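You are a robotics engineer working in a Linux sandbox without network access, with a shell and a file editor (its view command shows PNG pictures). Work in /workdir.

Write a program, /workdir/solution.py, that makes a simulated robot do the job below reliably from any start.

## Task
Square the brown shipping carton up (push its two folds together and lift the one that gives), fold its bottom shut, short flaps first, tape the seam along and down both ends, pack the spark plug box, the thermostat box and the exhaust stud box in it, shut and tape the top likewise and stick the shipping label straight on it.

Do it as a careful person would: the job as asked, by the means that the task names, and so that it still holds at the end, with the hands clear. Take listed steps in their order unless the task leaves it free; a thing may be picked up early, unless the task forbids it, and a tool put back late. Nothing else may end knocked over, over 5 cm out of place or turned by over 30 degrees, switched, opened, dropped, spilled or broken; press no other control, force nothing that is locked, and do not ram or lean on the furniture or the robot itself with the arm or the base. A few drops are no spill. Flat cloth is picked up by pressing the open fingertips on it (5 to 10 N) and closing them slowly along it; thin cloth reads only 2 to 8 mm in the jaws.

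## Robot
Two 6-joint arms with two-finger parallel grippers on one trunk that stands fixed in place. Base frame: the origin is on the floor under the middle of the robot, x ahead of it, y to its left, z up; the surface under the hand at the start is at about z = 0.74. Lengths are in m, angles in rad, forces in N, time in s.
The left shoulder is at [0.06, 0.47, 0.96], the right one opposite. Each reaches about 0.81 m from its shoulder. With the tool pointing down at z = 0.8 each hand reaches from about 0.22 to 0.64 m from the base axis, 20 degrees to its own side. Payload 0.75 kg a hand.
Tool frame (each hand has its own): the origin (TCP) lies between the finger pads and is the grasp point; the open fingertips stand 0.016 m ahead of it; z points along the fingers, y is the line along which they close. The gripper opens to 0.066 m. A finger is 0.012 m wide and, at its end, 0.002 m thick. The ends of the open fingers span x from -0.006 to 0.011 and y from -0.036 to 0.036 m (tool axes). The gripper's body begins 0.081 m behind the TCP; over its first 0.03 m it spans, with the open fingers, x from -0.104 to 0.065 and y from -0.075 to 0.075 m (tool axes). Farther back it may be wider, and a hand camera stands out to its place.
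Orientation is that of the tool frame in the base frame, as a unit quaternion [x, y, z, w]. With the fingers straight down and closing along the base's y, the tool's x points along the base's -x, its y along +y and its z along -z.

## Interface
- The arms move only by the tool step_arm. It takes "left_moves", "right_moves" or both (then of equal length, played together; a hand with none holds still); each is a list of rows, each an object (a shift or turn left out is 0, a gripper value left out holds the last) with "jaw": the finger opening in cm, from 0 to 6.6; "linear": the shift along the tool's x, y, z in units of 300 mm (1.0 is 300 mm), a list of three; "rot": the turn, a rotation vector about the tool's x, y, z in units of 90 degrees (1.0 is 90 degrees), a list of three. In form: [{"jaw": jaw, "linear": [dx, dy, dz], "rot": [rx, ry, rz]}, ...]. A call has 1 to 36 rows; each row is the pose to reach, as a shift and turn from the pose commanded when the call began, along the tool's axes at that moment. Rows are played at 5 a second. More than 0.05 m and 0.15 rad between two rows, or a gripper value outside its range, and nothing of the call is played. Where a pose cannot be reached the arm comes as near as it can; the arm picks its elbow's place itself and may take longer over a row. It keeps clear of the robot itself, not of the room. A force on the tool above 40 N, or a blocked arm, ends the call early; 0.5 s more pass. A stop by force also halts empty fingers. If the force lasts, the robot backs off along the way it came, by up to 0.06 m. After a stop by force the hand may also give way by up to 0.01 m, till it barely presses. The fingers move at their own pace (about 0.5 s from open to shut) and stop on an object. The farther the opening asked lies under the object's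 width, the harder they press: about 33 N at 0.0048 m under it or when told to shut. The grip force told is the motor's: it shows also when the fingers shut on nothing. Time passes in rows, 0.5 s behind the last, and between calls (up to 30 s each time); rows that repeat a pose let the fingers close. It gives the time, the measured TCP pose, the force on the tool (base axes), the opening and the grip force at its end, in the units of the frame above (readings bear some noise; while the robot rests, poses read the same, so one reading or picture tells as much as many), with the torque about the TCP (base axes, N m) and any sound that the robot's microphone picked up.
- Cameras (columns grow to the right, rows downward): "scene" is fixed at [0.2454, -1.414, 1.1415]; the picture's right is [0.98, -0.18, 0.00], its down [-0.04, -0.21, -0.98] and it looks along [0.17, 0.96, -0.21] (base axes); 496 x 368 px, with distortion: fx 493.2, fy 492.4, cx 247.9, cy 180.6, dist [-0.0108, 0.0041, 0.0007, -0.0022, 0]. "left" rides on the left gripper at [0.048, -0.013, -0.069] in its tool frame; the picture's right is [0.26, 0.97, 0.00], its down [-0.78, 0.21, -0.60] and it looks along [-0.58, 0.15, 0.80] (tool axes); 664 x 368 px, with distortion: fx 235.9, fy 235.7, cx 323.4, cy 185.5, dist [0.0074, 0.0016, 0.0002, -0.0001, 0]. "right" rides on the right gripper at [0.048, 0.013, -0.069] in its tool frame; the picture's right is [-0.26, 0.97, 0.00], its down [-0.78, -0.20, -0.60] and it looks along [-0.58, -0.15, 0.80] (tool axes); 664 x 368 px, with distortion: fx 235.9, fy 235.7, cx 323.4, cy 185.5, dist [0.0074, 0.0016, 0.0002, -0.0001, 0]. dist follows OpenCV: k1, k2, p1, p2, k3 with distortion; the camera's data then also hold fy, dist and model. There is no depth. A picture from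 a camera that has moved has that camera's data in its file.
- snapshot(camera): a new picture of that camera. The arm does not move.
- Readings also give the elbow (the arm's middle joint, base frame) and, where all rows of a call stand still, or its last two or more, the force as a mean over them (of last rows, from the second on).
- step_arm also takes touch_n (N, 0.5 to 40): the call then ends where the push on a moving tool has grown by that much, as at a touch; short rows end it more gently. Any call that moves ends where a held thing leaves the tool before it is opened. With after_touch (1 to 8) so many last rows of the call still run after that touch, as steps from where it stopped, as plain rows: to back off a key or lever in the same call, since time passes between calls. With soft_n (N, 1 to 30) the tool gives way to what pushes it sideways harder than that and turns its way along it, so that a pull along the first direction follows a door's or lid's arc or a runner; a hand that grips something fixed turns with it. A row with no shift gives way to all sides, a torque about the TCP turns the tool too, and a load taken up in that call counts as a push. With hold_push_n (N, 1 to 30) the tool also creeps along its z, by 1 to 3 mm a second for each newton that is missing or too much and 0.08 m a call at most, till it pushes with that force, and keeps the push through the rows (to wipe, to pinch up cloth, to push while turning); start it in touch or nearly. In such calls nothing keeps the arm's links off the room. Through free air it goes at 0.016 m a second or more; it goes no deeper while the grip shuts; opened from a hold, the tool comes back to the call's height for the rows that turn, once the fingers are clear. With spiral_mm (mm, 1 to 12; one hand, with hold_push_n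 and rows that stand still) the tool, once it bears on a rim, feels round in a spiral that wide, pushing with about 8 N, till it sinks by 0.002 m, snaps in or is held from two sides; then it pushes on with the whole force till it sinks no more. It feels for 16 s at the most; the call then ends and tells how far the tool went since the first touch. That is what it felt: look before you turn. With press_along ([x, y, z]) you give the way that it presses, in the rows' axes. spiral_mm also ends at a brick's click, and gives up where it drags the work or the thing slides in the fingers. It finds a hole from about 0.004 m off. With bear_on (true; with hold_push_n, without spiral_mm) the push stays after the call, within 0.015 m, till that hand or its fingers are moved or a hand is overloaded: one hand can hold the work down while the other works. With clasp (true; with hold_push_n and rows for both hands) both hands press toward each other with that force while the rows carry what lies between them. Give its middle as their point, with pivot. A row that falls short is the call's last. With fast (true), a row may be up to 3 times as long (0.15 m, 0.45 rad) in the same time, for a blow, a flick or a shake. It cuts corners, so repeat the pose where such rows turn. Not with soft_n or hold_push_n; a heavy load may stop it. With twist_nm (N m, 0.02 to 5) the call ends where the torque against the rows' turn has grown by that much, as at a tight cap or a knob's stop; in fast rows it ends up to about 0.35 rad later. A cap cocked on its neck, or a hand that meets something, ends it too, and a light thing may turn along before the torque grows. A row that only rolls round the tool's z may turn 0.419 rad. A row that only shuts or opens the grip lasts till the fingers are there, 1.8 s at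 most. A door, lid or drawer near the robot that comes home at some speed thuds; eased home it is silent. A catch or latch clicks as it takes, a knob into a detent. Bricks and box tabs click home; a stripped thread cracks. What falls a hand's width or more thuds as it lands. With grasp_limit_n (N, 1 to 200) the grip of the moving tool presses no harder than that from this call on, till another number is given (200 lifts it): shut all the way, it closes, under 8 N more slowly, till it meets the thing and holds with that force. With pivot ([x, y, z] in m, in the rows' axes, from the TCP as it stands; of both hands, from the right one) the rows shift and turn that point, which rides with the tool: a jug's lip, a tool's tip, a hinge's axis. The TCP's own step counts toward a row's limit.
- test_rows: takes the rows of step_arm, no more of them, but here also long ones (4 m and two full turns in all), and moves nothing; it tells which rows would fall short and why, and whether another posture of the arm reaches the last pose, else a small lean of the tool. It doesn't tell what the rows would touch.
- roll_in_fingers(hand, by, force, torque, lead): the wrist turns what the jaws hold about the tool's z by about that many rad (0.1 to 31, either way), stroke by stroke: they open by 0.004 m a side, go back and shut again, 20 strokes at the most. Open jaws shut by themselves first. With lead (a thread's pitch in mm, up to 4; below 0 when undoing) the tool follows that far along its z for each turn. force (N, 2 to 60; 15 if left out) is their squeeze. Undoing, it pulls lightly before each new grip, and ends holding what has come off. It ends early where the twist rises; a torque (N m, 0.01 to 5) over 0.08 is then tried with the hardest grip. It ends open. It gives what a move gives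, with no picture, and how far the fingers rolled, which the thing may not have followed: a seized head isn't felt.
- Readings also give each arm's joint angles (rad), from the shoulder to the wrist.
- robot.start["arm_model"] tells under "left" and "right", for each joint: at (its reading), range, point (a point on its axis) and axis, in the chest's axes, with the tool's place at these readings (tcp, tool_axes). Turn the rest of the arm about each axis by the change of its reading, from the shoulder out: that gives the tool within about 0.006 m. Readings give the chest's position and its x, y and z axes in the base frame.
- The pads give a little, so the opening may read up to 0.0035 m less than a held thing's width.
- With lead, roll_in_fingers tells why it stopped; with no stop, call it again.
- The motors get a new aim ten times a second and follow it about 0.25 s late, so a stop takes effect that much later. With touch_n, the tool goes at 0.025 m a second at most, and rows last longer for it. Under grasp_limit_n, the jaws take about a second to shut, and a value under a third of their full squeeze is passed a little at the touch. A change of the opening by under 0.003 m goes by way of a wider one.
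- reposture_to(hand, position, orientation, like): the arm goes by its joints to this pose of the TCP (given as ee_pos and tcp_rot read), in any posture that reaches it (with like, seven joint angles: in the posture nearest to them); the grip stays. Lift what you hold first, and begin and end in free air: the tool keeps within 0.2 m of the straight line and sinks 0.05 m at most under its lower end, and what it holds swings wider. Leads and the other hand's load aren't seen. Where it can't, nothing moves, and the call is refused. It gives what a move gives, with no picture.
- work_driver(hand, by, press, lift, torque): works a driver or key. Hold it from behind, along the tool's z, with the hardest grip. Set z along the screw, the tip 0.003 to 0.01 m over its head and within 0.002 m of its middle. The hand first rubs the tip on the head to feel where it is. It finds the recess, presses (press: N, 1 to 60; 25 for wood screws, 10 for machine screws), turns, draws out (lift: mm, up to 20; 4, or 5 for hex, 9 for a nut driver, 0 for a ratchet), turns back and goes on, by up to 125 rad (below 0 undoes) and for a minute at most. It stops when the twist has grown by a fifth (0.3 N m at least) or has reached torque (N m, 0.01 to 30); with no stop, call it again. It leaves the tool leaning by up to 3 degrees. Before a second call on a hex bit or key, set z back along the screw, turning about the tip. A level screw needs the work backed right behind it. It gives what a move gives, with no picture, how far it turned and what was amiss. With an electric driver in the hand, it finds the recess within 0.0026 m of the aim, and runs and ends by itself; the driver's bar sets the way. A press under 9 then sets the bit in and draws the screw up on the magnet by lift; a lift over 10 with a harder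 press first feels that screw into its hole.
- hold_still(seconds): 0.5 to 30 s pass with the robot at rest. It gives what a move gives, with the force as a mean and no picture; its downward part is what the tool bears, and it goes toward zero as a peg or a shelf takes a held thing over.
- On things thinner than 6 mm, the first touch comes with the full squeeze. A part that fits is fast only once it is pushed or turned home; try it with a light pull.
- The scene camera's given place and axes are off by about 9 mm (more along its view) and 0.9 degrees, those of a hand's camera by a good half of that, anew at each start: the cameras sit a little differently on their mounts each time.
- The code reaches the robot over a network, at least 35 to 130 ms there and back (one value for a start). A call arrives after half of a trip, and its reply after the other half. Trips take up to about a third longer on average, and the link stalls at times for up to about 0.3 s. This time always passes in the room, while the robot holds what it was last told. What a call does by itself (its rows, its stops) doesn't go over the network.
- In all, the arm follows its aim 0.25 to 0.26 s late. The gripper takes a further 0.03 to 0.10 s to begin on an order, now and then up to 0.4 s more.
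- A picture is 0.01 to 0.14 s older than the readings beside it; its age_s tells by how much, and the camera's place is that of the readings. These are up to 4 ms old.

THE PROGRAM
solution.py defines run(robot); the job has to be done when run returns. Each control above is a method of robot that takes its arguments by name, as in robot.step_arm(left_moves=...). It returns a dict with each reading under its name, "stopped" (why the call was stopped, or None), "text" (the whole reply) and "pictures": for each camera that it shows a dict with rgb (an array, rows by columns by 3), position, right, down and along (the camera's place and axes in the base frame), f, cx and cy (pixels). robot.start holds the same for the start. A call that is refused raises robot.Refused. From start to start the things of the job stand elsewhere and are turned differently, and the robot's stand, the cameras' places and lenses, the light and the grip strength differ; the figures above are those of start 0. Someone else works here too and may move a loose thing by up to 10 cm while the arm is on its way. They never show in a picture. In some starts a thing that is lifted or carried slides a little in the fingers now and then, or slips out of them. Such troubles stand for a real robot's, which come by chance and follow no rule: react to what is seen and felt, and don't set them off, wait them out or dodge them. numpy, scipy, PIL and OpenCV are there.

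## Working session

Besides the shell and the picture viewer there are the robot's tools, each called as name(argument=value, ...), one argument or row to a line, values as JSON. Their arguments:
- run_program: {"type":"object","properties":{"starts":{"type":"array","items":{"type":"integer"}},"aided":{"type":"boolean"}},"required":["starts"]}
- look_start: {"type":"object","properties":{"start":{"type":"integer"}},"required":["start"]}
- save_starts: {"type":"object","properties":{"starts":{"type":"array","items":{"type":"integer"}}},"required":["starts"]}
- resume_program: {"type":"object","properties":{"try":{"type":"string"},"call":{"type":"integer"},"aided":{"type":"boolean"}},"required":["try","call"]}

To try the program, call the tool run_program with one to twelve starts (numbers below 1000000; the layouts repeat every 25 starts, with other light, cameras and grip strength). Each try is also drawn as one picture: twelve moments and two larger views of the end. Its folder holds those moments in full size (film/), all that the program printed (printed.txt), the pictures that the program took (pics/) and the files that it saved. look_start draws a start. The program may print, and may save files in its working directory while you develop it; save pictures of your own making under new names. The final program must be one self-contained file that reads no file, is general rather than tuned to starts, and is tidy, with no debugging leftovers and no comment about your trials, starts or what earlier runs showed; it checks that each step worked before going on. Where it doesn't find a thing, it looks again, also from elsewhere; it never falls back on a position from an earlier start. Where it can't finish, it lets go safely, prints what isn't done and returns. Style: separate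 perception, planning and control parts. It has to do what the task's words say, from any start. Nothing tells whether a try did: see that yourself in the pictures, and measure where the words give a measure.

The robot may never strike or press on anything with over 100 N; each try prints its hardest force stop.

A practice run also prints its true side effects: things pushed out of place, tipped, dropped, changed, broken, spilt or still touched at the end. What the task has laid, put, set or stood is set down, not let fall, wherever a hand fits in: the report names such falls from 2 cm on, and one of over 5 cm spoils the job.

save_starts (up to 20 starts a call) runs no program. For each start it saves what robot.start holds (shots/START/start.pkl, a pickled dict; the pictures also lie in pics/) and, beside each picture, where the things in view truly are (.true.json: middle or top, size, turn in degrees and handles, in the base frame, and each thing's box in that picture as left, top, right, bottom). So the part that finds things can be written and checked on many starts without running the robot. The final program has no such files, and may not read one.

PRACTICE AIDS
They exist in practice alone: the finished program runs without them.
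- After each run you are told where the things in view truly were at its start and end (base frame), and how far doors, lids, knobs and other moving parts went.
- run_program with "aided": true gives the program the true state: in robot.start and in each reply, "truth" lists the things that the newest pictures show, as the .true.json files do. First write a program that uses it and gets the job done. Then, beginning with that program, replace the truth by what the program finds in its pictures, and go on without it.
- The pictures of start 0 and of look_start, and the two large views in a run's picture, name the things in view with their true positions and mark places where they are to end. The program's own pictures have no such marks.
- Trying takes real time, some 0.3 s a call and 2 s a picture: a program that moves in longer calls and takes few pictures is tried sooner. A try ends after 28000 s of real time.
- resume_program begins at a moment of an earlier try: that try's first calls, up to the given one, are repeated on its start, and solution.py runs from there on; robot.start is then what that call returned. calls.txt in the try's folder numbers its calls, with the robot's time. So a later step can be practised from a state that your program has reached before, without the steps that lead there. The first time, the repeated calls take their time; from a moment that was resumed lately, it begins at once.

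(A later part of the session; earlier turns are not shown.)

View /tmp/v.png

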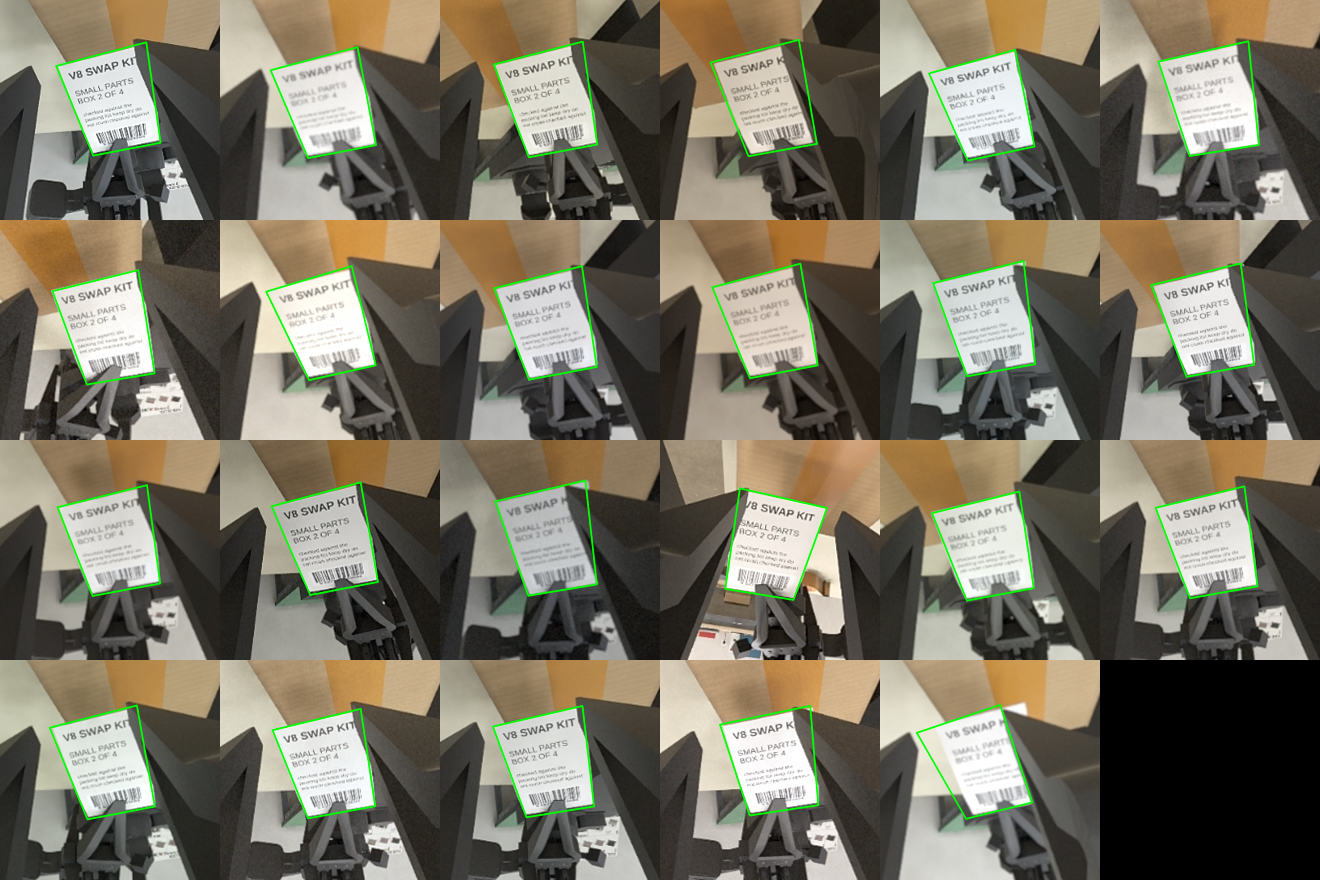

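```bash
cd /workdir; ls; wc -l src/*; grep -n "def " src/e_things.py
```

```text
__pycache__
dev
mk.sh
mont.py
pics
runs
shots
show.py
solution.py
src
start0
tab.py
v
worlds
zoom.py
zs.sh
   146 src/a_head.py
   126 src/a_shape.py
    96 src/b_kin.py
   218 src/c_view.py
   151 src/d_calib.py
   390 src/e_things.py
    27 src/f_world.py
    54 src/h_plan.py
   117 src/i_route.py
    66 src/j_grasp.py
   362 src/k_moves.py
   247 src/l_layout.py
   310 src/m_ctrl.py
   200 src/n_look.py
   592 src/p_job.py
    12 src/q_run.py
  3114 total
34:    def __init__(self, view, mask, ground):
42:    def middle(self, height):
45:    def misfit(self, parts):
58:def fit_model(misfit, starts, spread, scales=(12, 4, 1.5)):
67:def all_misfits(silhouettes, parts):
71:def convex(mask):
76:def patch(view, mask, table, height, span, least):
89:def pieces_at(mask, expected, least):
96:def convex_silhouettes(views, mask_of, table, height, span, least):
110:def find_table(views):
116:    def edge(places, profile, allowed):
124:def find_goods(name, views, table, floor=0.0):
131:        def block(place):
140:def find_feeder(views, table):
151:def find_leaflet(views, table):
160:def gun_silhouettes(view, red):
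166:def gun_misfit(pairs, pose, red=GUN_RED, tape=GUN_TAPE):
171:def find_gun(views, table):
179:    def fit(side, *parts):
180:        def pose(place):
189:def gun_offset(one, other):
195:def gun_lies_at(view, pose):
202:def track_gun(view, expected):
211:    def pose(e):
217:def roller_aside(view, gun, top):
228:def carton_silhouettes(views, guess, gun):
241:def carton_mismatch(silhouettes, carton):
252:def fit_carton(silhouettes, guess, looseness):
256:    def carton(e):
267:def likely_cartons(silhouettes, guesses):
269:    def middle(silhouette, pixels, carton):
286:def track_carton(views, guesses, gun, thorough):
294:    def best():
304:def carton_has_moved(view, carton, gun):
310:def shows_in_carton(name, view, carton):
316:def tape_shows(views, carton, points):
325:def tape_parting(views, carton, side):
335:def measure_tape(views, carton):
347:def slid(pose, change):
352:def label_patch(view, expected, margin):
366:def fit_label_edges(view, pose):
375:        def misfit(e):
382:def find_label(view, expected, margin):
```

```bash
cd /workdir; cat src/c_view.py; cat dev/ed.py; cat dev/lib.py; cat /tmp/c10.py
```

```text
# =============================================================================
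# Perception: pictures, colours and edges
# =============================================================================

# Log colour ratios (red/green, blue/green) beside the table's: hue, its tolerance, least and most strength.
COLOURS = {"card": (-52, 17, 0.17, 0.43), "tape": (-55, 16, 0.47, 1.6), "red": (-2, 16, 0.45, 2.0),
           "yellow": (-90, 16, 0.45, 2.5), "green": (-158, 22, 0.26, 2.0), "blue": (131, 11, 0.27, 2.0)}
NEUTRAL = vec(-0.04, 0.12)


def square(size):
    return np.ones((size, size), np.uint8)


def opened(mask, size):
    return cv2.morphologyEx(mask.astype(np.uint8), cv2.MORPH_OPEN, square(size)) > 0


def closed(mask, size):
    return cv2.morphologyEx(mask.astype(np.uint8), cv2.MORPH_CLOSE, square(size)) > 0


def grown(mask, size):
    return cv2.dilate(mask.astype(np.uint8), square(size)) > 0


def sample(image, pixels):
    """Interpolated values at pixels (..., 2); 0 outside the picture."""
    grid = np.clip(pixels, -9, 9999).astype(np.float32).reshape(len(pixels), -1, 2)
    values = cv2.remap(np.asarray(image, np.float32), grid, None, cv2.INTER_LINEAR)
    return values.reshape(pixels.shape[:-1] + image.shape[2:])


class Camera:
    """A hand's camera as it took a picture: its lens, and the joint readings that place it."""

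    def __init__(self, picture, chain, reading):
        self.chain, self.reading = chain, reading
        self.focal = vec(picture["f"], picture.get("fy", picture["f"]))
        self.centre = vec(picture["cx"], picture["cy"])
        self.dist = np.array(picture.get("dist", np.zeros(5)), float)
        self.size = vec(*picture["rgb"].shape[1::-1])

    @property
    def pose(self):
        return self.chain.camera(self.reading)

    def project(self, points, pose=None):
        X = (pose or self.pose).local(points)
        depth = np.maximum(X[..., 2], 1e-3)
        x, y = np.clip(X[..., 0] / depth, -30, 30), np.clip(X[..., 1] / depth, -30, 30)
        k1, k2, p1, p2, _ = self.dist
        r = np.minimum(x * x + y * y, 4.0)
        gain = 1 + k1 * r + k2 * r * r + 2 * p1 * y + 2 * p2 * x
        return np.stack([x * gain + p2 * r, y * gain + p1 * r], -1) * self.focal + self.centre

    def rays(self, pixels):
        K = np.array([[self.focal[0], 0, self.centre[0]], [0, self.focal[1], self.centre[1]], [0, 0, 1]])
        flat = cv2.undistortPoints(np.array(pixels, float).reshape(-1, 1, 2), K, self.dist)[:, 0]
        return np.column_stack([flat, np.ones(len(flat))]) @ self.pose.R.T

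    def on_plane(self, pixels, point, normal=EZ):
        rays, eye = self.rays(pixels), self.pose.p
        return eye + rays * ((point - eye) @ normal / (rays @ normal))[:, None]

    def shows(self, pixels, border=3):
        return ((pixels > border) & (pixels < self.size - 1 - border)).all(-1)

    def normals(self, points, tangents, pose=None):
        """Pixels of edge points and the unit normals to the right of the edges' run."""
        pixels = self.project(points, pose)
        run = self.project(points + 1e-3 * tangents, pose) - pixels
        run /= np.linalg.norm(run, axis=1, keepdims=True) + 1e-9
        return pixels, np.column_stack([run[:, 1], -run[:, 0]])


class View(Camera):
    """A picture, with masks of what its colours show."""

    def __init__(self, picture, chain, reading):
        super().__init__(picture, chain, reading)
        self.camera = Camera(picture, chain, reading)
        self.rgb = cv2.GaussianBlur(picture["rgb"].astype(np.float32), (0, 0), 0.7)
        if chain.white is None:
            chain.white = self._table_colour()

    @property
    def log(self):
        return np.log(self.rgb + 6)

    def covered(self, points):
        """The mask of what a convex set of points covers."""
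        mask, points = np.zeros(self.rgb.shape[:2], np.uint8), points[self.pose.local(points)[:, 2] > 0.01]
        if len(points):
            cv2.fillConvexPoly(mask, cv2.convexHull(np.round(self.project(points)).astype(np.int32)), 1)
        return mask > 0

    def _table_colour(self):
        """The colour ratios of the bright surface straight below the camera."""
        x, y = np.meshgrid(np.arange(0.3, 0.62, 0.005), self.pose.p[1] + np.arange(-0.35, 0.35, 0.005))
        pixels = self.project(np.stack([x, y, 0 * x + TABLE], -1))
        values = sample(self.log, pixels)[self.shows(pixels)]
        low, high = np.percentile(values[:, 1], [75, 95])
        red, green, blue = values[(values[:, 1] >= low) & (values[:, 1] <= high)].T
        return vec(np.median(red - green), np.median(blue - green))

    @cached_property
    def chroma(self):
        log = self.log
        return cv2.GaussianBlur(log[..., ::2] - log[..., 1:2] - self.chain.white.astype(np.float32), (0, 0), 0.8)

    def mask(self, colour):
        hue, tolerance, least, most = COLOURS[colour]
        a, b = np.moveaxis(self.chroma, -1, 0)
        strength = np.hypot(a, b)
        return ((np.abs(wrap(np.arctan2(b, a) - hue * DEG)) < tolerance * DEG) & (strength > least)
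                & (strength < most) & (self.rgb.max(2) > 45))

    @cached_property
    def light(self):
        return self.rgb.max(2) / np.percentile(self.rgb[..., 1], 90)

    def tinted(self, tint, within):
        return np.linalg.norm(cv2.GaussianBlur(self.chroma, (0, 0), 1.2) - tint, axis=2) < within

    @cached_property
    def table_mask(self):
        return self.tinted((0, 0), 0.06) & (self.light > 0.55)

    @cached_property
    def white_mask(self):
        return self.tinted(NEUTRAL, 0.065) & (self.light > 0.6)

    @cached_property
    def pale_mask(self):
        """Table, walls and paper: the ground against which things show."""
        return self.tinted(NEUTRAL / 2, 0.15) & (self.light > 0.6)

    @cached_property
    def dark_patches(self):
        """Labels of the wide, dark and colourless patches, and those of them that reach the picture's border."""
        dark = self.tinted(1.3 * NEUTRAL, 0.21) & (self.light < 0.46) | (self.light < 0.15)
        labels = cv2.connectedComponents(opened(dark, 5).astype(np.uint8))[1]
        return labels, np.setdiff1d(np.concatenate([labels[0], labels[-1], labels[:, 0], labels[:, -1]]), 0)

    @cached_property
    def robot_mask(self):
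        return grown(np.isin(*self.dark_patches), 7)


def edge_points(segments, spacing):
    """Points along segments, with the segments' directions."""
    points, tangents = [], []
    for a, b in np.array(segments, float):
        count = max(2, int(np.linalg.norm(b - a) / spacing))
        points.append(a + np.outer((np.arange(count) + 0.5) / count, b - a))
        tangents.append(np.tile(unit(b - a), (count, 1)))
    return np.vstack(points), np.vstack(tangents)


def find_steps(image, pixels, normals, reach):
    """Along each normal, the place within reach where the image rises most, and that rise."""
    spans = (2, 4) if reach < 8 else (4, 8, 12)
    offsets = np.arange(-reach - 3, reach + 3.1, 0.25)
    profile = sample(image, pixels[:, None] + normals[:, None] * offsets[:, None])
    end = len(offsets) - 12
    rise = np.mean([profile[:, 12 + k:end + k] - profile[:, 12 - k:end - k] for k in spans], 0)
    best = (rise * (1 - 0.25 * np.abs(offsets[12:end]) / reach)).argmax(1)
    return pixels + normals * offsets[12 + best][:, None], rise[np.arange(len(best)), best]


def robust_fit(misfit, start, expected, spread, scale):
    """Parameters that minimise a misfit with outliers, each held near its expected value."""
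    def residuals(x):
        e = misfit(x) / scale
        return np.concatenate([np.sign(e) * np.sqrt(np.log1p(e * e)) * 0.5, (x - expected) / spread])
    return least_squares(residuals, start, x_scale=spread, max_nfev=12).x


class TopView:
    """Pictures laid onto a level plane, as a map whose rows run along x and columns along y."""

    def __init__(self, height, cell=0.004, x=(0.1, 0.9), y=(-0.9, 0.7)):
        self.cell = cell
        gx, gy = np.meshgrid(np.arange(*x, cell), np.arange(*y, cell), indexing="ij")
        self.points = np.stack([gx, gy, 0 * gx + TABLE + height], -1)

    def votes(self, views, mask_of):
        """+1 where the views that see a cell all show the mask there, -1 where none does, 0 unseen."""
        total, seen = 0.0, 0.0
        for view in views:
            pixels = view.project(self.points)
            clear = sample(~view.robot_mask, pixels)
            total = total + clear * (2 * sample(mask_of(view), pixels) - 1)
            seen = seen + clear
        return (total / np.maximum(seen, 1)).astype(np.float32)

    def best(self, votes, weight_of, radius, yaws):
        """The place where a pattern, given as a weight of its own x and y, fits best, and the fit (to 1)."""
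        cells = int(radius / self.cell)
        dx, dy = np.mgrid[-cells:cells + 1, -cells:cells + 1] * self.cell
        found = []
        for yaw in yaws:
            c, s = np.cos(yaw), np.sin(yaw)
            pattern = weight_of(c * dx + s * dy, c * dy - s * dx).astype(np.float32)
            fit = cv2.filter2D(votes, -1, pattern / np.abs(pattern).sum(), borderType=cv2.BORDER_CONSTANT)
            at = np.unravel_index(fit.argmax(), fit.shape)
            found.append((float(fit[at]), *self.points[at][:2], yaw))
        fit, *place = max(found)
        return vec(*place), fit


def framed(x, y, half_x, half_y, rim):
    """Weight 1 in a rectangle and -1 in a rim round it."""
    inner = (np.abs(x) < half_x) & (np.abs(y) < half_y)
    return 2.0 * inner - ((np.abs(x) < half_x + rim) & (np.abs(y) < half_y + rim))

def sub(f,*pairs):
    f='/workdir/'+(f if '/' in f else 'src/'+f+'.py');s=open(f).read()
    for a,b in zip(pairs[::2],pairs[1::2]):
        assert a in s,(f,a);s=s.replace(a,b)
    open(f,'w').write(s)
def cut(f,a,b,new):
    f='/workdir/'+(f if '/' in f else 'src/'+f+'.py');s=open(f).read();i=s.index(a);j=s.index(b,i+1) if b else len(s);open(f,'w').write(s[:i]+new+s[j:])
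import pickle,glob,sys,os,time
sys.path.insert(0,'/workdir')
from mont import mont
exec(compile(''.join(open(f).read() for f in sorted(glob.glob('/workdir/src/*.py'))),'/workdir/solution.py','exec'))
np.set_printoptions(precision=4,suppress=True,linewidth=220)
def note(*a):print(*a)
START=pickle.load(open('/workdir/shots/0/start.pkl','rb'))
CH={h:Chain(h,START) for h in('left','right')};LC,RC=CH['left'],CH['right']
def rundir(d):return sorted(glob.glob(f'/workdir/runs/{d}*'))[0] if not os.path.isdir(f'/workdir/runs/{d}') else f'/workdir/runs/{d}'
def load(d):return pickle.load(open(rundir(d)+'/log.pkl','rb'))
def truth(r):return {x['name'].replace('brown shipping ','').replace('carton ',''):x for x in r.get('truth',[])}
class Fixed:
    white=None;name='scene'
    def __init__(s,p):
        U,_,V=np.linalg.svd(np.c_[p['right'],p['down'],p['along']]);s.P=Pose(p['position'],U@V);s.white=vec(0.03,-.15)
    def camera(s,r,e=None):return s.P
def views(d,scene=False):
    L=load(d);ch={h:Chain(h,START) for h in CH};o=[];T={}
    for h in ch:ch[h].errors=np.r_[L[-1]['errors'][h],0,0,0][:15];ch[h].white=L[-1]['white'][h]
    for e in L:
        T={**T,**{k:dict(x,n=e['n']) for k,x in truth(e['r']).items()}}
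        for h,p in e['r']['pictures'].items():
            if h=='scene' and not scene:continue
            v=View(p,Fixed(p),None) if h=='scene' else View(p,ch[h],six(e['state'][h+'_joint angles']))
            v.n=e['n'];v.T=T;v.state=e['state'];v.raw=p['rgb'];v.chains=ch;o.append(v)
    return o
def img(v,s=1,g=.8):return cv2.resize((255*(v.raw[...,::-1]/255.)**g).astype(np.uint8),None,fx=s,fy=s,interpolation=cv2.INTER_CUBIC)
def draw(im,v,P,col=(0,0,255),closed=True,pose=None):
    s=im.shape[1]/v.size[0];cv2.polylines(im,[np.round(np.clip((v.project(P,pose)+.5)*s-.5,-1e4,1e4)*16).astype(np.int32)],closed,col,1,cv2.LINE_AA,4)
def drawblock(im,v,b,col=(0,0,255)):
    c=b.corners
    for f in([0,1,3,2],[4,5,7,6],[0,1,5,4],[2,3,7,6]):draw(im,v,c[f],col)
exec(open('/workdir/dev/truth.py').read())
def feas(ch,poses):
    o=[]
    for b in(1,-1):
        Q=[ch.solve(p,b) for p in poses]
        if any(q is None for q in Q):o.append('%d: fail %s'%(b,''.join('x' if q is None else '.' for q in Q)));continue
        Q=np.array(Q);sp=[np.linalg.norm(ch.links(q)[1]-ch.shoulder) for q in Q]
        o.append('%d: span %.2f-%.2f '%(b,min(sp),max(sp))+' '.join('%d..%d'%(a,c) for a,c in zip(Q.min(0)[3:]/DEG,Q.max(0)[3:]/DEG))+' jump %d'%(np.abs(np.diff(Q,axis=0)).max()/DEG if len(Q)>1 else 0))
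    return ' | '.join(o)
def steps(d):
    T={}
    for e in load(d):
        T={**T,**{k:dict(x,n=e['n']) for k,x in truth(e['r']).items()}};e['T']=T
        e['tool']={h:CH[h].tool(six(e['state'][h+'_joint angles'])+e['errors'][h][:6])+np.r_[e['errors'][h],0,0,0][12:15] for h in CH}
        yield e
def crop(v,P,half=.1,size=330,blocks=(),pts=()):
    c=v.project(P);z=v.pose.local(P)[2];s=size/2/(half*v.focal[0]/z);M=np.float32([[s,0,size/2-s*c[0]],[0,s,size/2-s*c[1]]])
    im=cv2.warpAffine(img(v,1,.7),M,(size,size),flags=cv2.INTER_CUBIC)
    f=lambda X:np.round(np.clip(v.project(X)*s+M[:,2],-3e3,3e3)*16).astype(np.int32)
    for b in blocks:
        for k in([0,1,3,2],[4,5,7,6],[0,1,5,4],[2,3,7,6]):cv2.polylines(im,[f(b.corners[k])],True,(0,255,0),1,cv2.LINE_AA,4)
    for p in pts:cv2.polylines(im,[cv2.convexHull(f(p))],True,(255,0,0),1,cv2.LINE_AA,4)
    return im
def views43(s,true=False):
    V=views('043_start%d'%s);TR={(s,h):x for s,h,x,q in pickle.load(open('/tmp/cal2.pkl','rb'))}
    for c,e in zip(V[0].chains.values(),pickle.load(open('/tmp/cal3.pkl','rb'))[s]):c.errors=TR[s,c.name] if true else e
    return V
def perr(P,Q,per=2*np.pi):return None if P is None else '%d,%d,%.1f'%(*((P.p-Q.p)[:2]*1e3).round(),wrap(P.yaw-Q.yaw,per)/DEG)
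def pmap(f,it):
    from multiprocessing import Pool
    cv2.setNumThreads(0);return Pool(2).map(f,it,1)
def true_feeder(T):t=T['label feeder'];return on_table(*t['centre'][:2],(t['yaw']+90)*DEG)
def table_gun(T):g=T['red tape gun'];return on_table(*g['centre'][:2],g['yaw']*DEG,.029)@Pose((.1425,-.053,0))
import json
def start_truth(s):
    T={}
    for f in glob.glob('/workdir/shots/%d/pics/*.true.json'%s):
        j=json.load(open(f));j=j if isinstance(j,list) else next(v for v in j.values() if isinstance(v,list))
        T.update(truth({'truth':j}))
    return T
class _U(pickle.Unpickler):
    def persistent_load(s,i):return None if i=='spy' else globals()[i[2:]]
def job_at(d,k):return _U(open(rundir(d)+'/ck_%d.pkl'%k,'rb')).load()[0]
exec(open('/workdir/dev/lib.py').read())
class _U(pickle.Unpickler):
    def persistent_load(s,i): return None if i=='spy' else globals()[i[2:]]
def ck(d,k): return _U(open('%s/ck_%d.pkl'%(d,k),'rb')).load()[0]
def job(d):
    o=[];ns=[int(m[1]) for l in open(d+'/out.txt') if (m:=re.match(r'\[(\d+) \d+s\] label \(',l))]
    if not ns: return o
    L=pickle.load(open(d+'/log.pkl','rb'));done=os.path.exists(d+'/ck_14.pkl');J=ck(d,14 if done else 13);J13=ck(d,13)
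    ch={a.name:a.chain for a in J.arms};T={}
    for e in L:
        T.update(truth(e['r']))
        if e['n'] in ns[:3+2*done]:
            (h,p),=e['r']['pictures'].items();v=View(p,ch[h],six(e['state'][h+'_joint angles']));v.raw=p['rgb'];t=T['shipping label']
            if t['centre'][2]<.83: k,E='F',J13.world.feeder@LABEL.pose
            elif t['tilt']<3: k,E='C',J.labelling.spot
            else:
                pl=J.labelling;c=pl.holder.chain;P=c.tool(six(e['state'][c.name+'_joint angles'])+c.errors[:6])
                A=c.tool(e['aim'][c.name]);hold=(pl.spot@Pose((-.02,0,.085),rot_y(pl.pitch))@Peeling.PINCH.inverse()).inverse()@A
                k,E='H',P@hold.inverse()@pl.DROOP
            o.append((d[-11:],k,v,E,t))
    return o
D=sum(pmap(job,sorted(glob.glob('/workdir/runs/07[0-2]_start*'))),[])
pickle.dump(D,open('/tmp/labels.pkl','wb'))
ims=[]
def note(*a):pass
for d,k,v,E,t in D:
    if k!='H':continue
    P=Pose(t['centre'],rot_z((t['yaw']+90)*DEG));F=find_label(v,E,.04)
    print(d,v.chain.name,'exp',perr(E,P,np.pi),round(1000*(E.p-P.p)[2]),round(np.arccos(E.R[2,2])/DEG-t['tilt']),'fit',perr(F,P,np.pi),'view',(E.local(v.pose.p)*1000).round())
    ims.append(crop(v,E.p,.09,220,[Block(F,LABEL.size)]))
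ims+=[0*ims[0]]*(-len(ims)%6)
cv2.imwrite('/tmp/v.png',np.vstack([np.hstack(ims[i:i+6]) for i in range(0,len(ims),6)]))
```

```bash
cd /workdir; sed -n 1,160p src/e_things.py; sed -n 300,390p src/e_things.py
```

```text
# =============================================================================
# Perception: things by their silhouettes
# =============================================================================

GOODS = {"spark plug box": ("yellow", vec(0.048, 0.092, 0.04)), "thermostat box": ("green", vec(0.056, 0.07, 0.04)),
         "exhaust stud box": ("blue", vec(0.045, 0.075, 0.03))}
# The feeder's frame lies under its middle, with x pointing away from the label's free end.
FEEDER = Block(Pose((0.004, 0, 0.036)), (0.11, 0.12, 0.072))
LABEL = Block(Pose((-0.033, 0, 0.075)), (0.1, 0.064, 0.0002))
# The tape gun's frame lies in its roller, with x from the handle to the roller and z along the roll's axle.
GUN_HEIGHT = 0.029
GUN_MIDDLE, GUN_NECK = Pose((-0.1425, 0.053, 0)), Pose((-0.18, 0.035, 0))
GUN_RED = [Block(Pose((-0.2265, 0.0345, 0)), (0.133, 0.021, 0.032)).edges, cylinder(-0.1045, 0.0625, 0.038, 0.025),
           Block(Pose((-0.172, 0.0345, -0.02)), (0.024, 0.021, 0.014)).corners, cylinder(-0.1045, 0.0625, 0.016, 0.029)[::3]]
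GUN_TAPE = [cylinder(-0.1045, 0.0625, 0.0525, -0.024, 0.024),
            Block(Pose((-0.03, 0.026, 0), rot_z(-55 * DEG)), (0.075, 0.001, 0.048)).edges]
# From its other side, a plate hides all but the rear of the handle and a part of the roll.
GUN_UPSIDE_DOWN = GUN_MIDDLE @ Pose(-0.002 * EZ, rot_y(-4 * DEG) @ rot_x(np.pi)) @ GUN_MIDDLE.inverse()
GUN_BACK_RED = [Block(Pose((-0.239, 0.0345, 0)), (0.108, 0.021, 0.032)).edges, cylinder(-0.1045, 0.0625, 0.038, -0.025)[2:11]]
GUN_BACK_TAPE = [GUN_TAPE[0][GUN_TAPE[0][:, 1] > 0.08]]
GUN = Spheres([(0, 0, z, 0.015) for z in (-0.015, 0.015)], [(-0.03, 0.012, z, 0.022) for z in (-0.01, 0.01)],
              np.insert(cylinder(-0.1045, 0.0625, 0.026, 0)[::4], 3, 0.034, axis=1),
              [(x, 0.035, 0, 0.021) for x in np.arange(-0.28, -0.15, 0.028)])
# The angles at which the carton's short and long flaps come to rest in the course of the job.
FLAP_RESTS = np.array([(0, 0), (0, -53), (90, -53), (90, 0), (90, 42), (90, 90)]) * DEG


class Silhouette:
    """A thing's patch in one picture. A model, a list of convex sets of points, fits where it covers the patch's
    rim and shows nowhere on bare ground."""

    def __init__(self, view, mask, ground):
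        self.view, self.camera, self.mask = view, view.pose, mask
        ground = ground | grown(ground, 9) & grown(mask, 9)
        self.astray = cv2.distanceTransform((ground & ~mask).astype(np.uint8), cv2.DIST_L2, 5).astype(float)
        rim = np.vstack(cv2.findContours(mask.astype(np.uint8), cv2.RETR_EXTERNAL, cv2.CHAIN_APPROX_NONE)[0])[:, 0]
        self.rim = rim[::max(2, len(rim) // 250)].astype(float)
        self.free = np.mean(view.shows(self.rim) & (sample(grown(view.robot_mask, 5), self.rim) == 0))

    def middle(self, height):
        return self.view.on_plane(self.rim, (TABLE + height) * EZ).mean(0)

    def misfit(self, parts):
        pixels = self.view.project(np.vstack(parts), self.camera)
        uncovered = np.inf
        for part in np.split(pixels, np.cumsum([len(part) for part in parts[:-1]], dtype=int)):
            hull = part[cv2.convexHull(part.astype(np.float32), returnPoints=False)[:, 0]]
            normals = np.diff(hull, axis=0, append=hull[:1]) @ [[0, -1], [1, 0]]
            normals /= np.hypot(*normals.T)[:, None] + 1e-9
            uncovered = np.minimum(uncovered, (self.rim @ normals.T - (hull * normals).sum(1)).max(1))
        inside = np.clip(pixels, 0, self.view.size - 1)
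        astray = map_coordinates(self.astray, inside.T[::-1], order=1) - np.abs(pixels - inside).sum(1)
        return np.maximum(np.concatenate([uncovered + 0.5, astray]), 0)


def fit_model(misfit, starts, spread, scales=(12, 4, 1.5)):
    """The parameters that fit best from any of the starts, and the share of points that are left far off."""
    fits = [(robust_fit(misfit, start, start, spread, scales[0]), start) for start in np.array(starts, float)]
    x, start = min(fits, key=lambda fit: np.log1p(misfit(fit[0]) ** 2 / 4).sum())
    for scale in scales[1:]:
        x = robust_fit(misfit, x, start, spread, scale)
    return x, np.mean(misfit(x) > 3.5)


def all_misfits(silhouettes, parts):
    return np.concatenate([silhouette.misfit(parts) for silhouette in silhouettes])


def convex(mask):
    hull = cv2.convexHull(cv2.findNonZero(mask.astype(np.uint8)))
    return cv2.fillConvexPoly(np.zeros(mask.shape, np.uint8), hull, 1) > 0


def patch(view, mask, table, height, span, least):
    """The largest piece of a mask over the table, with the pieces within span of it; None if that is small."""
    count, labels, stats, middles = cv2.connectedComponentsWithStats(mask.astype(np.uint8))
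    if count < 2:
        return None
    places = view.on_plane(middles[1:], (TABLE + height) * EZ)
    depth = view.pose.local(places)[:, 2]
    area = stats[1:, cv2.CC_STAT_AREA] * (depth / view.focal[0]) ** 2
    area *= (depth > 0) & (depth < 0.7) & (table.distance(places - height * EZ) < 0.02)
    near = (np.linalg.norm(places - places[area.argmax()], axis=1) < span) & (area > 0.03 * area.max())
    return np.isin(labels, 1 + np.flatnonzero(near)) if area[near].sum() > least else None


def pieces_at(mask, expected, least):
    """The pieces of a mask that overlap most with where a thing is expected; None if by fewer pixels than least."""
    labels = cv2.connectedComponents(mask.astype(np.uint8))[1]
    overlap = np.bincount(labels[expected], minlength=2)[1:]
    return np.isin(labels, 1 + np.flatnonzero(overlap > 0.15 * overlap.max())) if overlap.max() > least else None


def convex_silhouettes(views, mask_of, table, height, span, least):
    """The best few silhouettes of a convex thing that agree on where it is, and that place."""
    masks = [(view, patch(view, mask_of(view), table, height, span, least)) for view in views]
    found = [Silhouette(view, convex(mask), view.table_mask) for view, mask in masks if mask is not None]
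    found = [silhouette for silhouette in found if silhouette.free > 0.45]
    if not found:
        return [], None
    places = np.array([silhouette.middle(height) for silhouette in found])
    worth = np.array([s.free ** 4 / np.linalg.norm(s.camera.p - place) for s, place in zip(found, places)])
    agree = np.linalg.norm(places[:, None] - places, axis=2) < 0.05
    anchor = (agree @ worth + worth).argmax()
    return [found[i] for i in np.argsort(-worth) if agree[anchor, i]][:4], places[anchor, :2]


def find_table(views):
    """The table's top as a flat Block; its edges are where the brightness drops."""
    top = TopView(0, cell=0.005, y=(-1.05, 0.8))
    light = top.votes(views, lambda view: view.light)
    x, y = top.points[:, 0, 0], top.points[0, :, 1]

    def edge(places, profile, allowed):
        return places[allowed][np.convolve(profile, [1, 1, 1, 0, -1, -1, -1], "same")[allowed].argmax()]
    front = edge(x, np.median(light[:, np.abs(y + 0.2) < 0.5], 1), x < 0.4)
    along = np.median(light[(x > front) & (x < 0.75)], 0)
    right, left = edge(y, along, (y > -1) & (y < -0.6)), edge(y, -along, (y > 0.15) & (y < 0.75))
    return Block(on_table(front + 0.33, (left + right) / 2, 0), (0.66, left - right, 0))


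def find_goods(name, views, table, floor=0.0):
    """One of the small boxes as a Block, on whichever face it lies, or None."""
    colour, size = GOODS[name]
    silhouettes, middle = convex_silhouettes(views, lambda view: view.mask(colour), table, floor + 0.025, size[1], 0.0006)
    if not silhouettes:
        return None
    for lying in (size, size[[2, 1, 0]], size[[2, 0, 1]]):
        def block(place):
            return Block(on_table(*place, floor + lying[2] / 2), lying)
        place, off = fit_model(lambda place: all_misfits(silhouettes, [block(place).edges]),
                               [(*middle, yaw) for yaw in np.arange(4) * 45 * DEG], vec(0.03, 0.03, 1), (5, 1.5))
        if off < 0.08:
            return block(place)
    return None


def find_feeder(views, table):
    """The label feeder's pose, or None."""
    silhouettes, middle = convex_silhouettes(views, lambda view: (view.dark_patches[0] > 0) & ~view.robot_mask,
                                             table, 0.045, 0.12, 0.004)
    if not silhouettes:
        return None
    place, off = fit_model(lambda place: all_misfits(silhouettes, [on_table(*place)(FEEDER.edges)]),
                           [(*middle, yaw) for yaw in vec(-30, 0, 30) * DEG], vec(0.03, 0.03, 0.5), (5, 1.5))
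    return on_table(*place) if off < 0.15 else None


def find_leaflet(views, table):
    """The sloping leaflet at the back of the table as a Block, found by its white lower margin; or None."""
    top = TopView(0.005, cell=0.006, x=(table.pose.p[0], table.pose.p[0] + 0.22), y=(-0.75, 0.1))
    place, fit = top.best(top.votes(views, lambda view: view.white_mask),
                          lambda x, y: framed(x - 0.015, y, 0.015, 0.21, 0.03) * (x < 0.03), 0.25, np.arange(-30, 31, 3) * DEG)
    slope = Block(Pose(R=rot_y(30 * DEG)) @ Pose((0.03, 0, 0.15)), (0.07, 0.44, 0.32))
    return slope.at(on_table(*place)) if fit > 0.15 else None


def gun_silhouettes(view, red):
            fits.append(fit_carton(silhouettes, guesses[0], 1))
    return best()


def carton_has_moved(view, carton, gun):
    """Whether a good part of the carton's outline is far from where it should be."""
    parts = [panel.edges for panel in carton.panels()]
    return any(np.mean(silhouette.misfit(parts) > 20) > 0.17 for silhouette in carton_silhouettes([view], carton, gun))


def shows_in_carton(name, view, carton):
    """Whether one of the small boxes is seen through the carton's opening."""
    opening = view.covered(Block(carton.top, (LENGTH, WIDTH, 0)).edges)
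    return (opened(view.mask(GOODS[name][0]), 3) & opening).sum() > 200


def tape_shows(views, carton, points):
    """For points on the shut carton: 1 where tape is seen, -1 where bare card is, 0 where neither."""
    body, votes = Block(carton.pose, (LENGTH, WIDTH, 2 * LONG_CREASE)), 0
    for view in views:
        shown = sample(1.0 * view.mask("tape") - view.mask("card"), view.project(points))
        votes = votes + shown * ~body.hides(view.pose.p, points)
    return np.sign(np.round(votes))


def tape_parting(views, carton, side):
    """The depth on an end at which a thin bare line parts the tape from that of the other seam, if there is one."""
    depths, across = np.meshgrid(np.arange(0.012, 0.058, 0.001), np.linspace(-0.016, 0.016, 17))
    points = carton.top(np.stack([0 * across + side * (LENGTH / 2 + BOARD), across, -depths], -1))
    view = max(views, key=lambda view: side * carton.top.local(view.pose.p)[0])
    warmth = sample(view.log[..., 0] - view.log[..., 2], view.project(points)).mean(0, keepdims=True)
    dip = cv2.morphologyEx(warmth, cv2.MORPH_BLACKHAT, square(11))[0, :-7]
    return depths[0, dip.argmax()] if dip.max() > 0.1 else np.inf


def measure_tape(views, carton):
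    """How far down each end the tape runs unbroken from the seam's middle; below 0 if it stops short of the edge."""
    half, tails = LENGTH / 2 + BOARD, []
    depths = np.arange(-half - 0.01, 0.073, 0.003)
    for side in (1, -1):
        lines = [[(side * (half + min(0, depth)), y, -max(0, depth)) for depth in depths] for y in (-0.008, 0.008)]
        shown = np.min([tape_shows(views, carton, carton.top(line)) for line in lines], 0)
        unbroken = np.cumsum(np.convolve(shown < 0, np.ones(4), "same") >= 3) == 0
        tails.append(min(depths[unbroken & (shown > 0)].max(initial=-half), tape_parting(views, carton, side)))
    return tails


def slid(pose, change):
    """A pose shifted and turned in its own plane."""
    return pose @ Pose((*change[:2], 0), rot_z(change[2]))


def label_patch(view, expected, margin):
    """The rough pose of the label by its white patch, in the plane of the expected pose and within a margin of it."""
    ground = view.mask("card") | view.mask("tape") | (view.dark_patches[0] > 0) & ~view.robot_mask
    near = view.covered(Block(expected, LABEL.size + (2 * margin, 2 * margin, 0)).edges)
    place = view.covered(Block(expected, LABEL.size).edges)
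    mask = pieces_at(opened(closed(view.white_mask & (view.light > 0.8), 5), 5) & near, place, 0.2 * place.sum() + 50)
    if mask is None:
        return None
    silhouette = Silhouette(view, convex(mask), ground)
    change, off = fit_model(lambda e: silhouette.misfit([Block(slid(expected, e), LABEL.size).edges]),
                            [(0, 0, turn) for turn in (0, -0.3, 0.3)], vec(0.02, 0.02, 0.3))
    return slid(expected, change) if off < 0.35 else None


def fit_label_edges(view, pose):
    """The share of the label's edges that shows, and the pose drawn onto them."""
    paper = cv2.morphologyEx(view.log[..., 2], cv2.MORPH_CLOSE, square(9))
    points, tangents = edge_points(list(pairwise((CUBE * LABEL.size)[[0, 2, 6, 4, 0]])), 0.003)
    for reach in (18, 10, 5, 3):
        pixels, normals = view.normals(pose(points), tangents @ pose.R.T)
        normals *= np.sign(((view.project(pose.p) - pixels) * normals).sum(1, keepdims=True))
        steps, rise = find_steps(paper, pixels, normals, reach)

        def misfit(e):
            return np.where(rise > 0.06, ((view.project(slid(pose, e)(points)) - steps) * normals).sum(1) + e[3], reach)
        change = robust_fit(misfit, np.zeros(4), 0, vec(0.02, 0.02, 0.3, 1.5), reach / 3)
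        share, pose = np.mean(np.abs(misfit(change)) < 2), slid(pose, change)
    return share, pose


def find_label(view, expected, margin):
    """The pose of the label, or None."""
    rough = label_patch(view, expected, margin)
    if not rough:
        return None
    starts = (rough, Pose(rough.p, expected.R), expected)
    share, pose = max((fit_label_edges(view, start) for start in starts), key=lambda fit: fit[0])
    note("label share", round(share, 2))
    return pose if share > 0.3 else None
```

```bash
cd /workdir; cat src/n_look.py; sed -n '/def label/,$p' src/p_job.py; grep -n "def " src/p_job.py; cat src/q_run.py
```

```text
# =============================================================================
# Looking: the hands' cameras are brought to where they see what is wanted
# =============================================================================

class Lookout:
    """Takes the pictures that keep the World up to date."""

    def __init__(self, pilot, world):
        self.pilot, self.world = pilot, world
        self.left, self.right = self.arms = pilot.arms
        self.calibration = self.doubted_place = None
        self.in_doubt, self.foreseen = False, []

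    def look_from(self, poses):
        self.pilot.go({arm: [pose] for arm, pose in poses.items()}, jaws={arm: JAW_OPEN for arm in poses if not arm.loaded})
        return [self.pilot.look(arm) for arm in poses]

    def watch(self, target, arms, distance=0.33, azimuth=None, dip=68 * DEG):
        obstacles = self.world.obstacles() + [arm_spheres(arm, arm.joints) for arm in self.arms if arm not in arms]
        return self.look_from({arm: plan_view(arm, target, distance, obstacles, azimuth, dip) for arm in arms})

    def overview(self, roll=0.0):
        """Pictures of the whole table from above, left and right by turns."""
        return [view for y in (0.45, 0.2) for view in self.look_from(
            {arm: Pose((0.34, y * arm.chain.side - 0.07, 1.07), pointing(0, 104 * DEG, roll * arm.chain.side)) for arm in self.arms})]

    def search(self, what, find, views):
        """What a finder makes of these pictures or, failing that, of more that are taken all over the table."""
        places = [(self.left, 0.42, 0.28), (self.right, 0.45, -0.55), (self.left, 0.5, 0.05), (self.left, 0.3, 0.1),
                  (self.right, 0.5, -0.2), (self.right, 0.3, -0.2), (self.right, 0.45, 0.0)]
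        found = find(views)
        while found is None and places:
            arm, x, y = places.pop(0)
            found = find(self.watch(vec(x, y, TABLE), [arm], dip=85 * DEG))
        if found is None:
            raise Failure(f"the {what} is nowhere to be seen")
        return found

    def calibrate(self):
        """Fit the arms' errors to views of the flat carton; gives the views."""
        for roll in (0.0, 0.6, -0.6):
            self.calibration = calibration = Calibration([arm.chain for arm in self.arms])
            views = self.overview(roll)
            place = find_flat_carton(views[1::2])
            if place is None:
                continue
            calibration.places.append(place)
            for view in views[1:]:
                calibration.add(view)
            for arm in self.arms:
                target = vec(np.clip(place[0], 0.37, 0.46), max(place[1], -0.25) + 0.03 * arm.chain.side, TABLE)
                for pose in calibration_poses(arm.chain, target, 6):
                    self.pilot.begin({arm: [pose]})
                    views.append(self.pilot.look(arm))
                    calibration.add(views[-1])
                calibration.fingers.append(match_fingers([view for view in views if view.chain is arm.chain]))
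            fits = calibration.solve()
            note("calibration", fits.round(2))
            good = [found.view.chain for (found, _), fit in zip(calibration.outlines, fits) if fit > 0.6]
            if min(good.count(arm.chain) for arm in self.arms) >= 4:
                return views
        raise Failure("the flat carton is not seen well enough")

    def survey(self):
        world, views = self.world, self.calibrate()
        near = self.look_from({self.left: Pose((0.36, 0.22, 1.0), pointing(-20 * DEG, 100 * DEG)),
                               self.right: Pose((0.38, -0.52, 1.0), pointing(0, 108 * DEG))})
        views += near
        table = world.table = find_table(views)
        world.leaflet = find_leaflet(views, table)
        world.gun = self.search("tape gun", partial(find_gun, table=table), near[1:])
        world.feeder = self.search("label feeder", partial(find_feeder, table=table), views)
        for name in GOODS:
            world.goods[name] = self.search(name, partial(find_goods, name, table=table), views)
        world.carton = lying_carton(self.calibration.carton, 2 * DEG)

    def flat_carton(self, expected):
        """The pose of the flat carton, which should lie about as expected."""
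        self.calibration.places.append(vec(*expected.p[:2], expected.yaw))
        self.world.carton = lying_carton(expected, 2 * DEG)
        flat = self.search("flat carton", lambda views: self.calibration.carton if self.calibration.relocate(views) else None,
                           self.watch(expected.p, self.arms, 0.32, dip=72 * DEG))
        self.world.carton = lying_carton(flat, 2 * DEG)
        probe("flat")
        return flat

    def carton(self, expected):
        """The carton as it is now. It should be as expected, or else as it was or as foreseen."""
        world = self.world
        guesses = list(dict.fromkeys([expected, world.carton, *self.foreseen]))
        world.carton = expected
        for distance, dip, tolerance in ((0.35, 62, 0.075), (0.38, 72, 0.085), (0.36, 50, 0.1), (0.42, 62, 0.15)):
            target = world.carton.pose.p
            views = self.watch(target - 0.02 * EZ, self.arms, distance, dip=dip * DEG)
            found, mismatch = track_carton(views, guesses, world.gun, self.in_doubt)
            if mismatch < 0.3:
                world.carton = found
                guesses.append(found)
            probe("carton", mismatch)
            if mismatch < tolerance and np.linalg.norm(found.pose.p - target) < 0.06:
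                self.in_doubt, self.foreseen = False, []
                return found
        raise Failure("the carton is not recognised")

    def known_carton(self):
        return self.carton(self.world.carton) if self.in_doubt else self.world.carton

    def confirm_carton(self, arm):
        """A last look before the hands touch the carton, in case somebody has moved it.
        A place that has been doubted and found right is not doubted again."""
        carton = self.world.carton
        if self.doubted_place and stride(self.doubted_place, carton.pose) < 0.01:
            self.doubted_place = None
        elif carton_has_moved(self.pilot.look(arm), carton, self.world.gun):
            self.doubted_place = carton.pose
            raise Failure("the carton is not where it was")

    def goods(self, name):
        """One of the small boxes, looked at anew from close by."""
        place = self.world.goods[name].pose.p
        arm = min(self.arms, key=lambda arm: np.linalg.norm(arm.chain.shoulder - place) - 0.1 * arm.chain.side)
        box = self.search(name, partial(find_goods, name, table=self.world.table), self.watch(place, [arm], 0.25, dip=85 * DEG))
        self.world.goods[name] = box
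        probe(name)
        return box

    def gun(self):
        """The tape gun, seen from straight above. If it has slipped out of the hand, it is first looked for under that."""
        world, held = self.world, self.right.pose @ Taping.GRIP.inverse()
        world.gun = world.gun or on_table(*held.p[:2], held.yaw, GUN_HEIGHT)
        for _ in range(4):
            target = world.gun((-0.15, 0.04, 0))
            views = self.watch(target, [self.right], 0.3, azimuth=0.0, dip=104 * DEG)
            world.gun = self.search("tape gun", partial(find_gun, table=world.table), views)
            probe("gun")
            if np.linalg.norm(world.gun(GUN_MIDDLE.p) - target) < 0.06:
                return world.gun
        raise Failure("the tape gun is not seen well enough")

    def gun_in_hand(self, plan):
        """The tool's pose in the frame of the gun that it holds."""
        expected = self.right.pose @ plan.grip.inverse()
        views = self.watch(expected((-0.08, 0.04, 0)), [self.left], 0.3, azimuth=plan.top.yaw, dip=50 * DEG)
        gun = track_gun(views[0], expected)
        probe("held gun", gun, expected)
        return (gun or expected).inverse() @ self.right.pose

    def roller(self, plan):
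        """How many mm beside the seam the left hand sees the gun's roller; 0 if it does not see that."""
        aside = roller_aside(self.pilot.look(self.left), self.right.pose @ plan.hold().inverse(), plan.top)
        probe("roller", plan, (999, 0, 0, 0))
        return np.clip(1000 * (aside or 0), -30, 30)

    def packed(self, name):
        """Whether one of the small boxes is in the carton."""
        carton = self.known_carton()
        return any(shows_in_carton(name, *self.watch(carton.pose.p, [self.left], 0.3, carton.pose.yaw, dip * DEG), carton)
                   for dip in (76, 66))

    def taped(self, depth):
        """Whether tape runs along the whole upper seam and this far down both ends."""
        carton = self.carton(self.world.carton)
        if carton.flaps[0].min() < SHUT_FLAP:
            return False
        obstacles, yaw = self.world.obstacles(), carton.pose.yaw
        views = self.look_from({arm: plan_view(arm, carton.top((-0.1 * arm.chain.side, 0, -0.03)), 0.22, obstacles, azimuth, 60 * DEG)
                                for arm, azimuth in zip(self.arms, (yaw, yaw + np.pi - 0.4))})
        note("TAPE", np.round(measure_tape(views, carton), 3))
        return min(measure_tape(views, carton)) > depth

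    def label_on_feeder(self):
        """The pose of the label on the feeder, or None. The feeder is looked for anew if the label is not where it was."""
        world = self.world
        for distance, dip in ((0.24, 75), (0.3, 85), (0.22, 62)):
            views = self.watch(world.feeder(LABEL.pose.p), [self.left], distance, dip=dip * DEG)
            label = find_label(*views, world.feeder @ LABEL.pose, 0.014)
            probe("label", label)
            if label:
                world.feeder = label @ LABEL.pose.inverse()
                return label
            world.feeder = self.search("label feeder", partial(find_feeder, table=world.table), views)
        return None

    def label_in_hand(self, plan):
        """The holder's pose in the frame of the label that it holds, as the presser sees it; or None."""
        expected = plan.holder.pose @ plan.hold.inverse() @ plan.DROOP
        label = find_label(self.pilot.look(plan.presser), expected, 0.04)
        probe("label", label)
        return label and label.inverse() @ expected @ plan.hold

    def label_on_carton(self, plan):
        """The label's pose beside the planned one."""
        for dip in (85, 70):
            label = find_label(*self.watch(plan.spot.p, [plan.presser], 0.24, dip=dip * DEG), plan.spot, 0.03)
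            probe("label", label, plan.spot)
            if label:
                return plan.spot.inverse() @ label
        raise Failure("the label is not seen on the carton")
17:    def __init__(self, robot):
28:    def steps(self):
37:    def insist(self, step, tries=5):
49:    def withdraw(self):
57:    def put_back(self):
65:    def leave(self):
75:    def lay_out(self):
84:    def clear_table(self, manoeuvres):
99:    def take(self, name, grasp):
113:    def set_down(self, arm, pose, hover=HOVER * EZ, jaw=JAW_OPEN):
129:    def place_flat_carton(self):
154:    def square_up(self):
161:    def open_carton(self, flat):
192:    def stand_up(self):
217:    def bear(self, plan, squeeze, legs, rises=()):
223:        def pose(arm, stage):
233:    def bring_to(self, station, within=0.02, work=None):
247:    def turn_over(self):
261:    def swing_flaps(self, plan, start, end, rounds=0):
266:    def reach_flaps(self, plan):
272:    def fold_short_flaps(self):
285:    def fold_long_flaps(self):
302:    def splay(self):
314:    def pack(self, name):
323:    def put_in(self, name, carton):
338:    def tape_seam(self):
347:    def lay_strip(self):
361:    def take_gun(self, gun, bend=None):
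372:    def return_gun(self):
388:    def right_gun(self, plan):
404:    def set_gun_down(self):
415:    def hold_flaps(self, plan):
425:    def anchor_tape(self, plan):
440:    def lay_tape(self, plan):
454:    def lay_tail(self, plan):
475:    def meet_far_wall(self, plan, twist, firmer):
489:    def wall_twist(self):
494:    def steady_carton(self, plan):
504:    def cut_tape(self, plan, twist):
515:    def roll(self, plan, stations, twist=0):
531:    def stick_label(self):
544:    def peel_label(self):
560:    def aim_label(self, plan):
573:    def lay_label(self, plan):
586:    def dab(self, plan, places):


def run(robot):
    job = Job(robot)
    steps = job.steps()
    try:
        while steps:
            job.insist(steps[0][1])
            del steps[0]
    except TROUBLES as trouble:
        print(f"Stopped, because {trouble}. Not done: {'; '.join(what for what, _ in steps)}.")
    job.leave()
```

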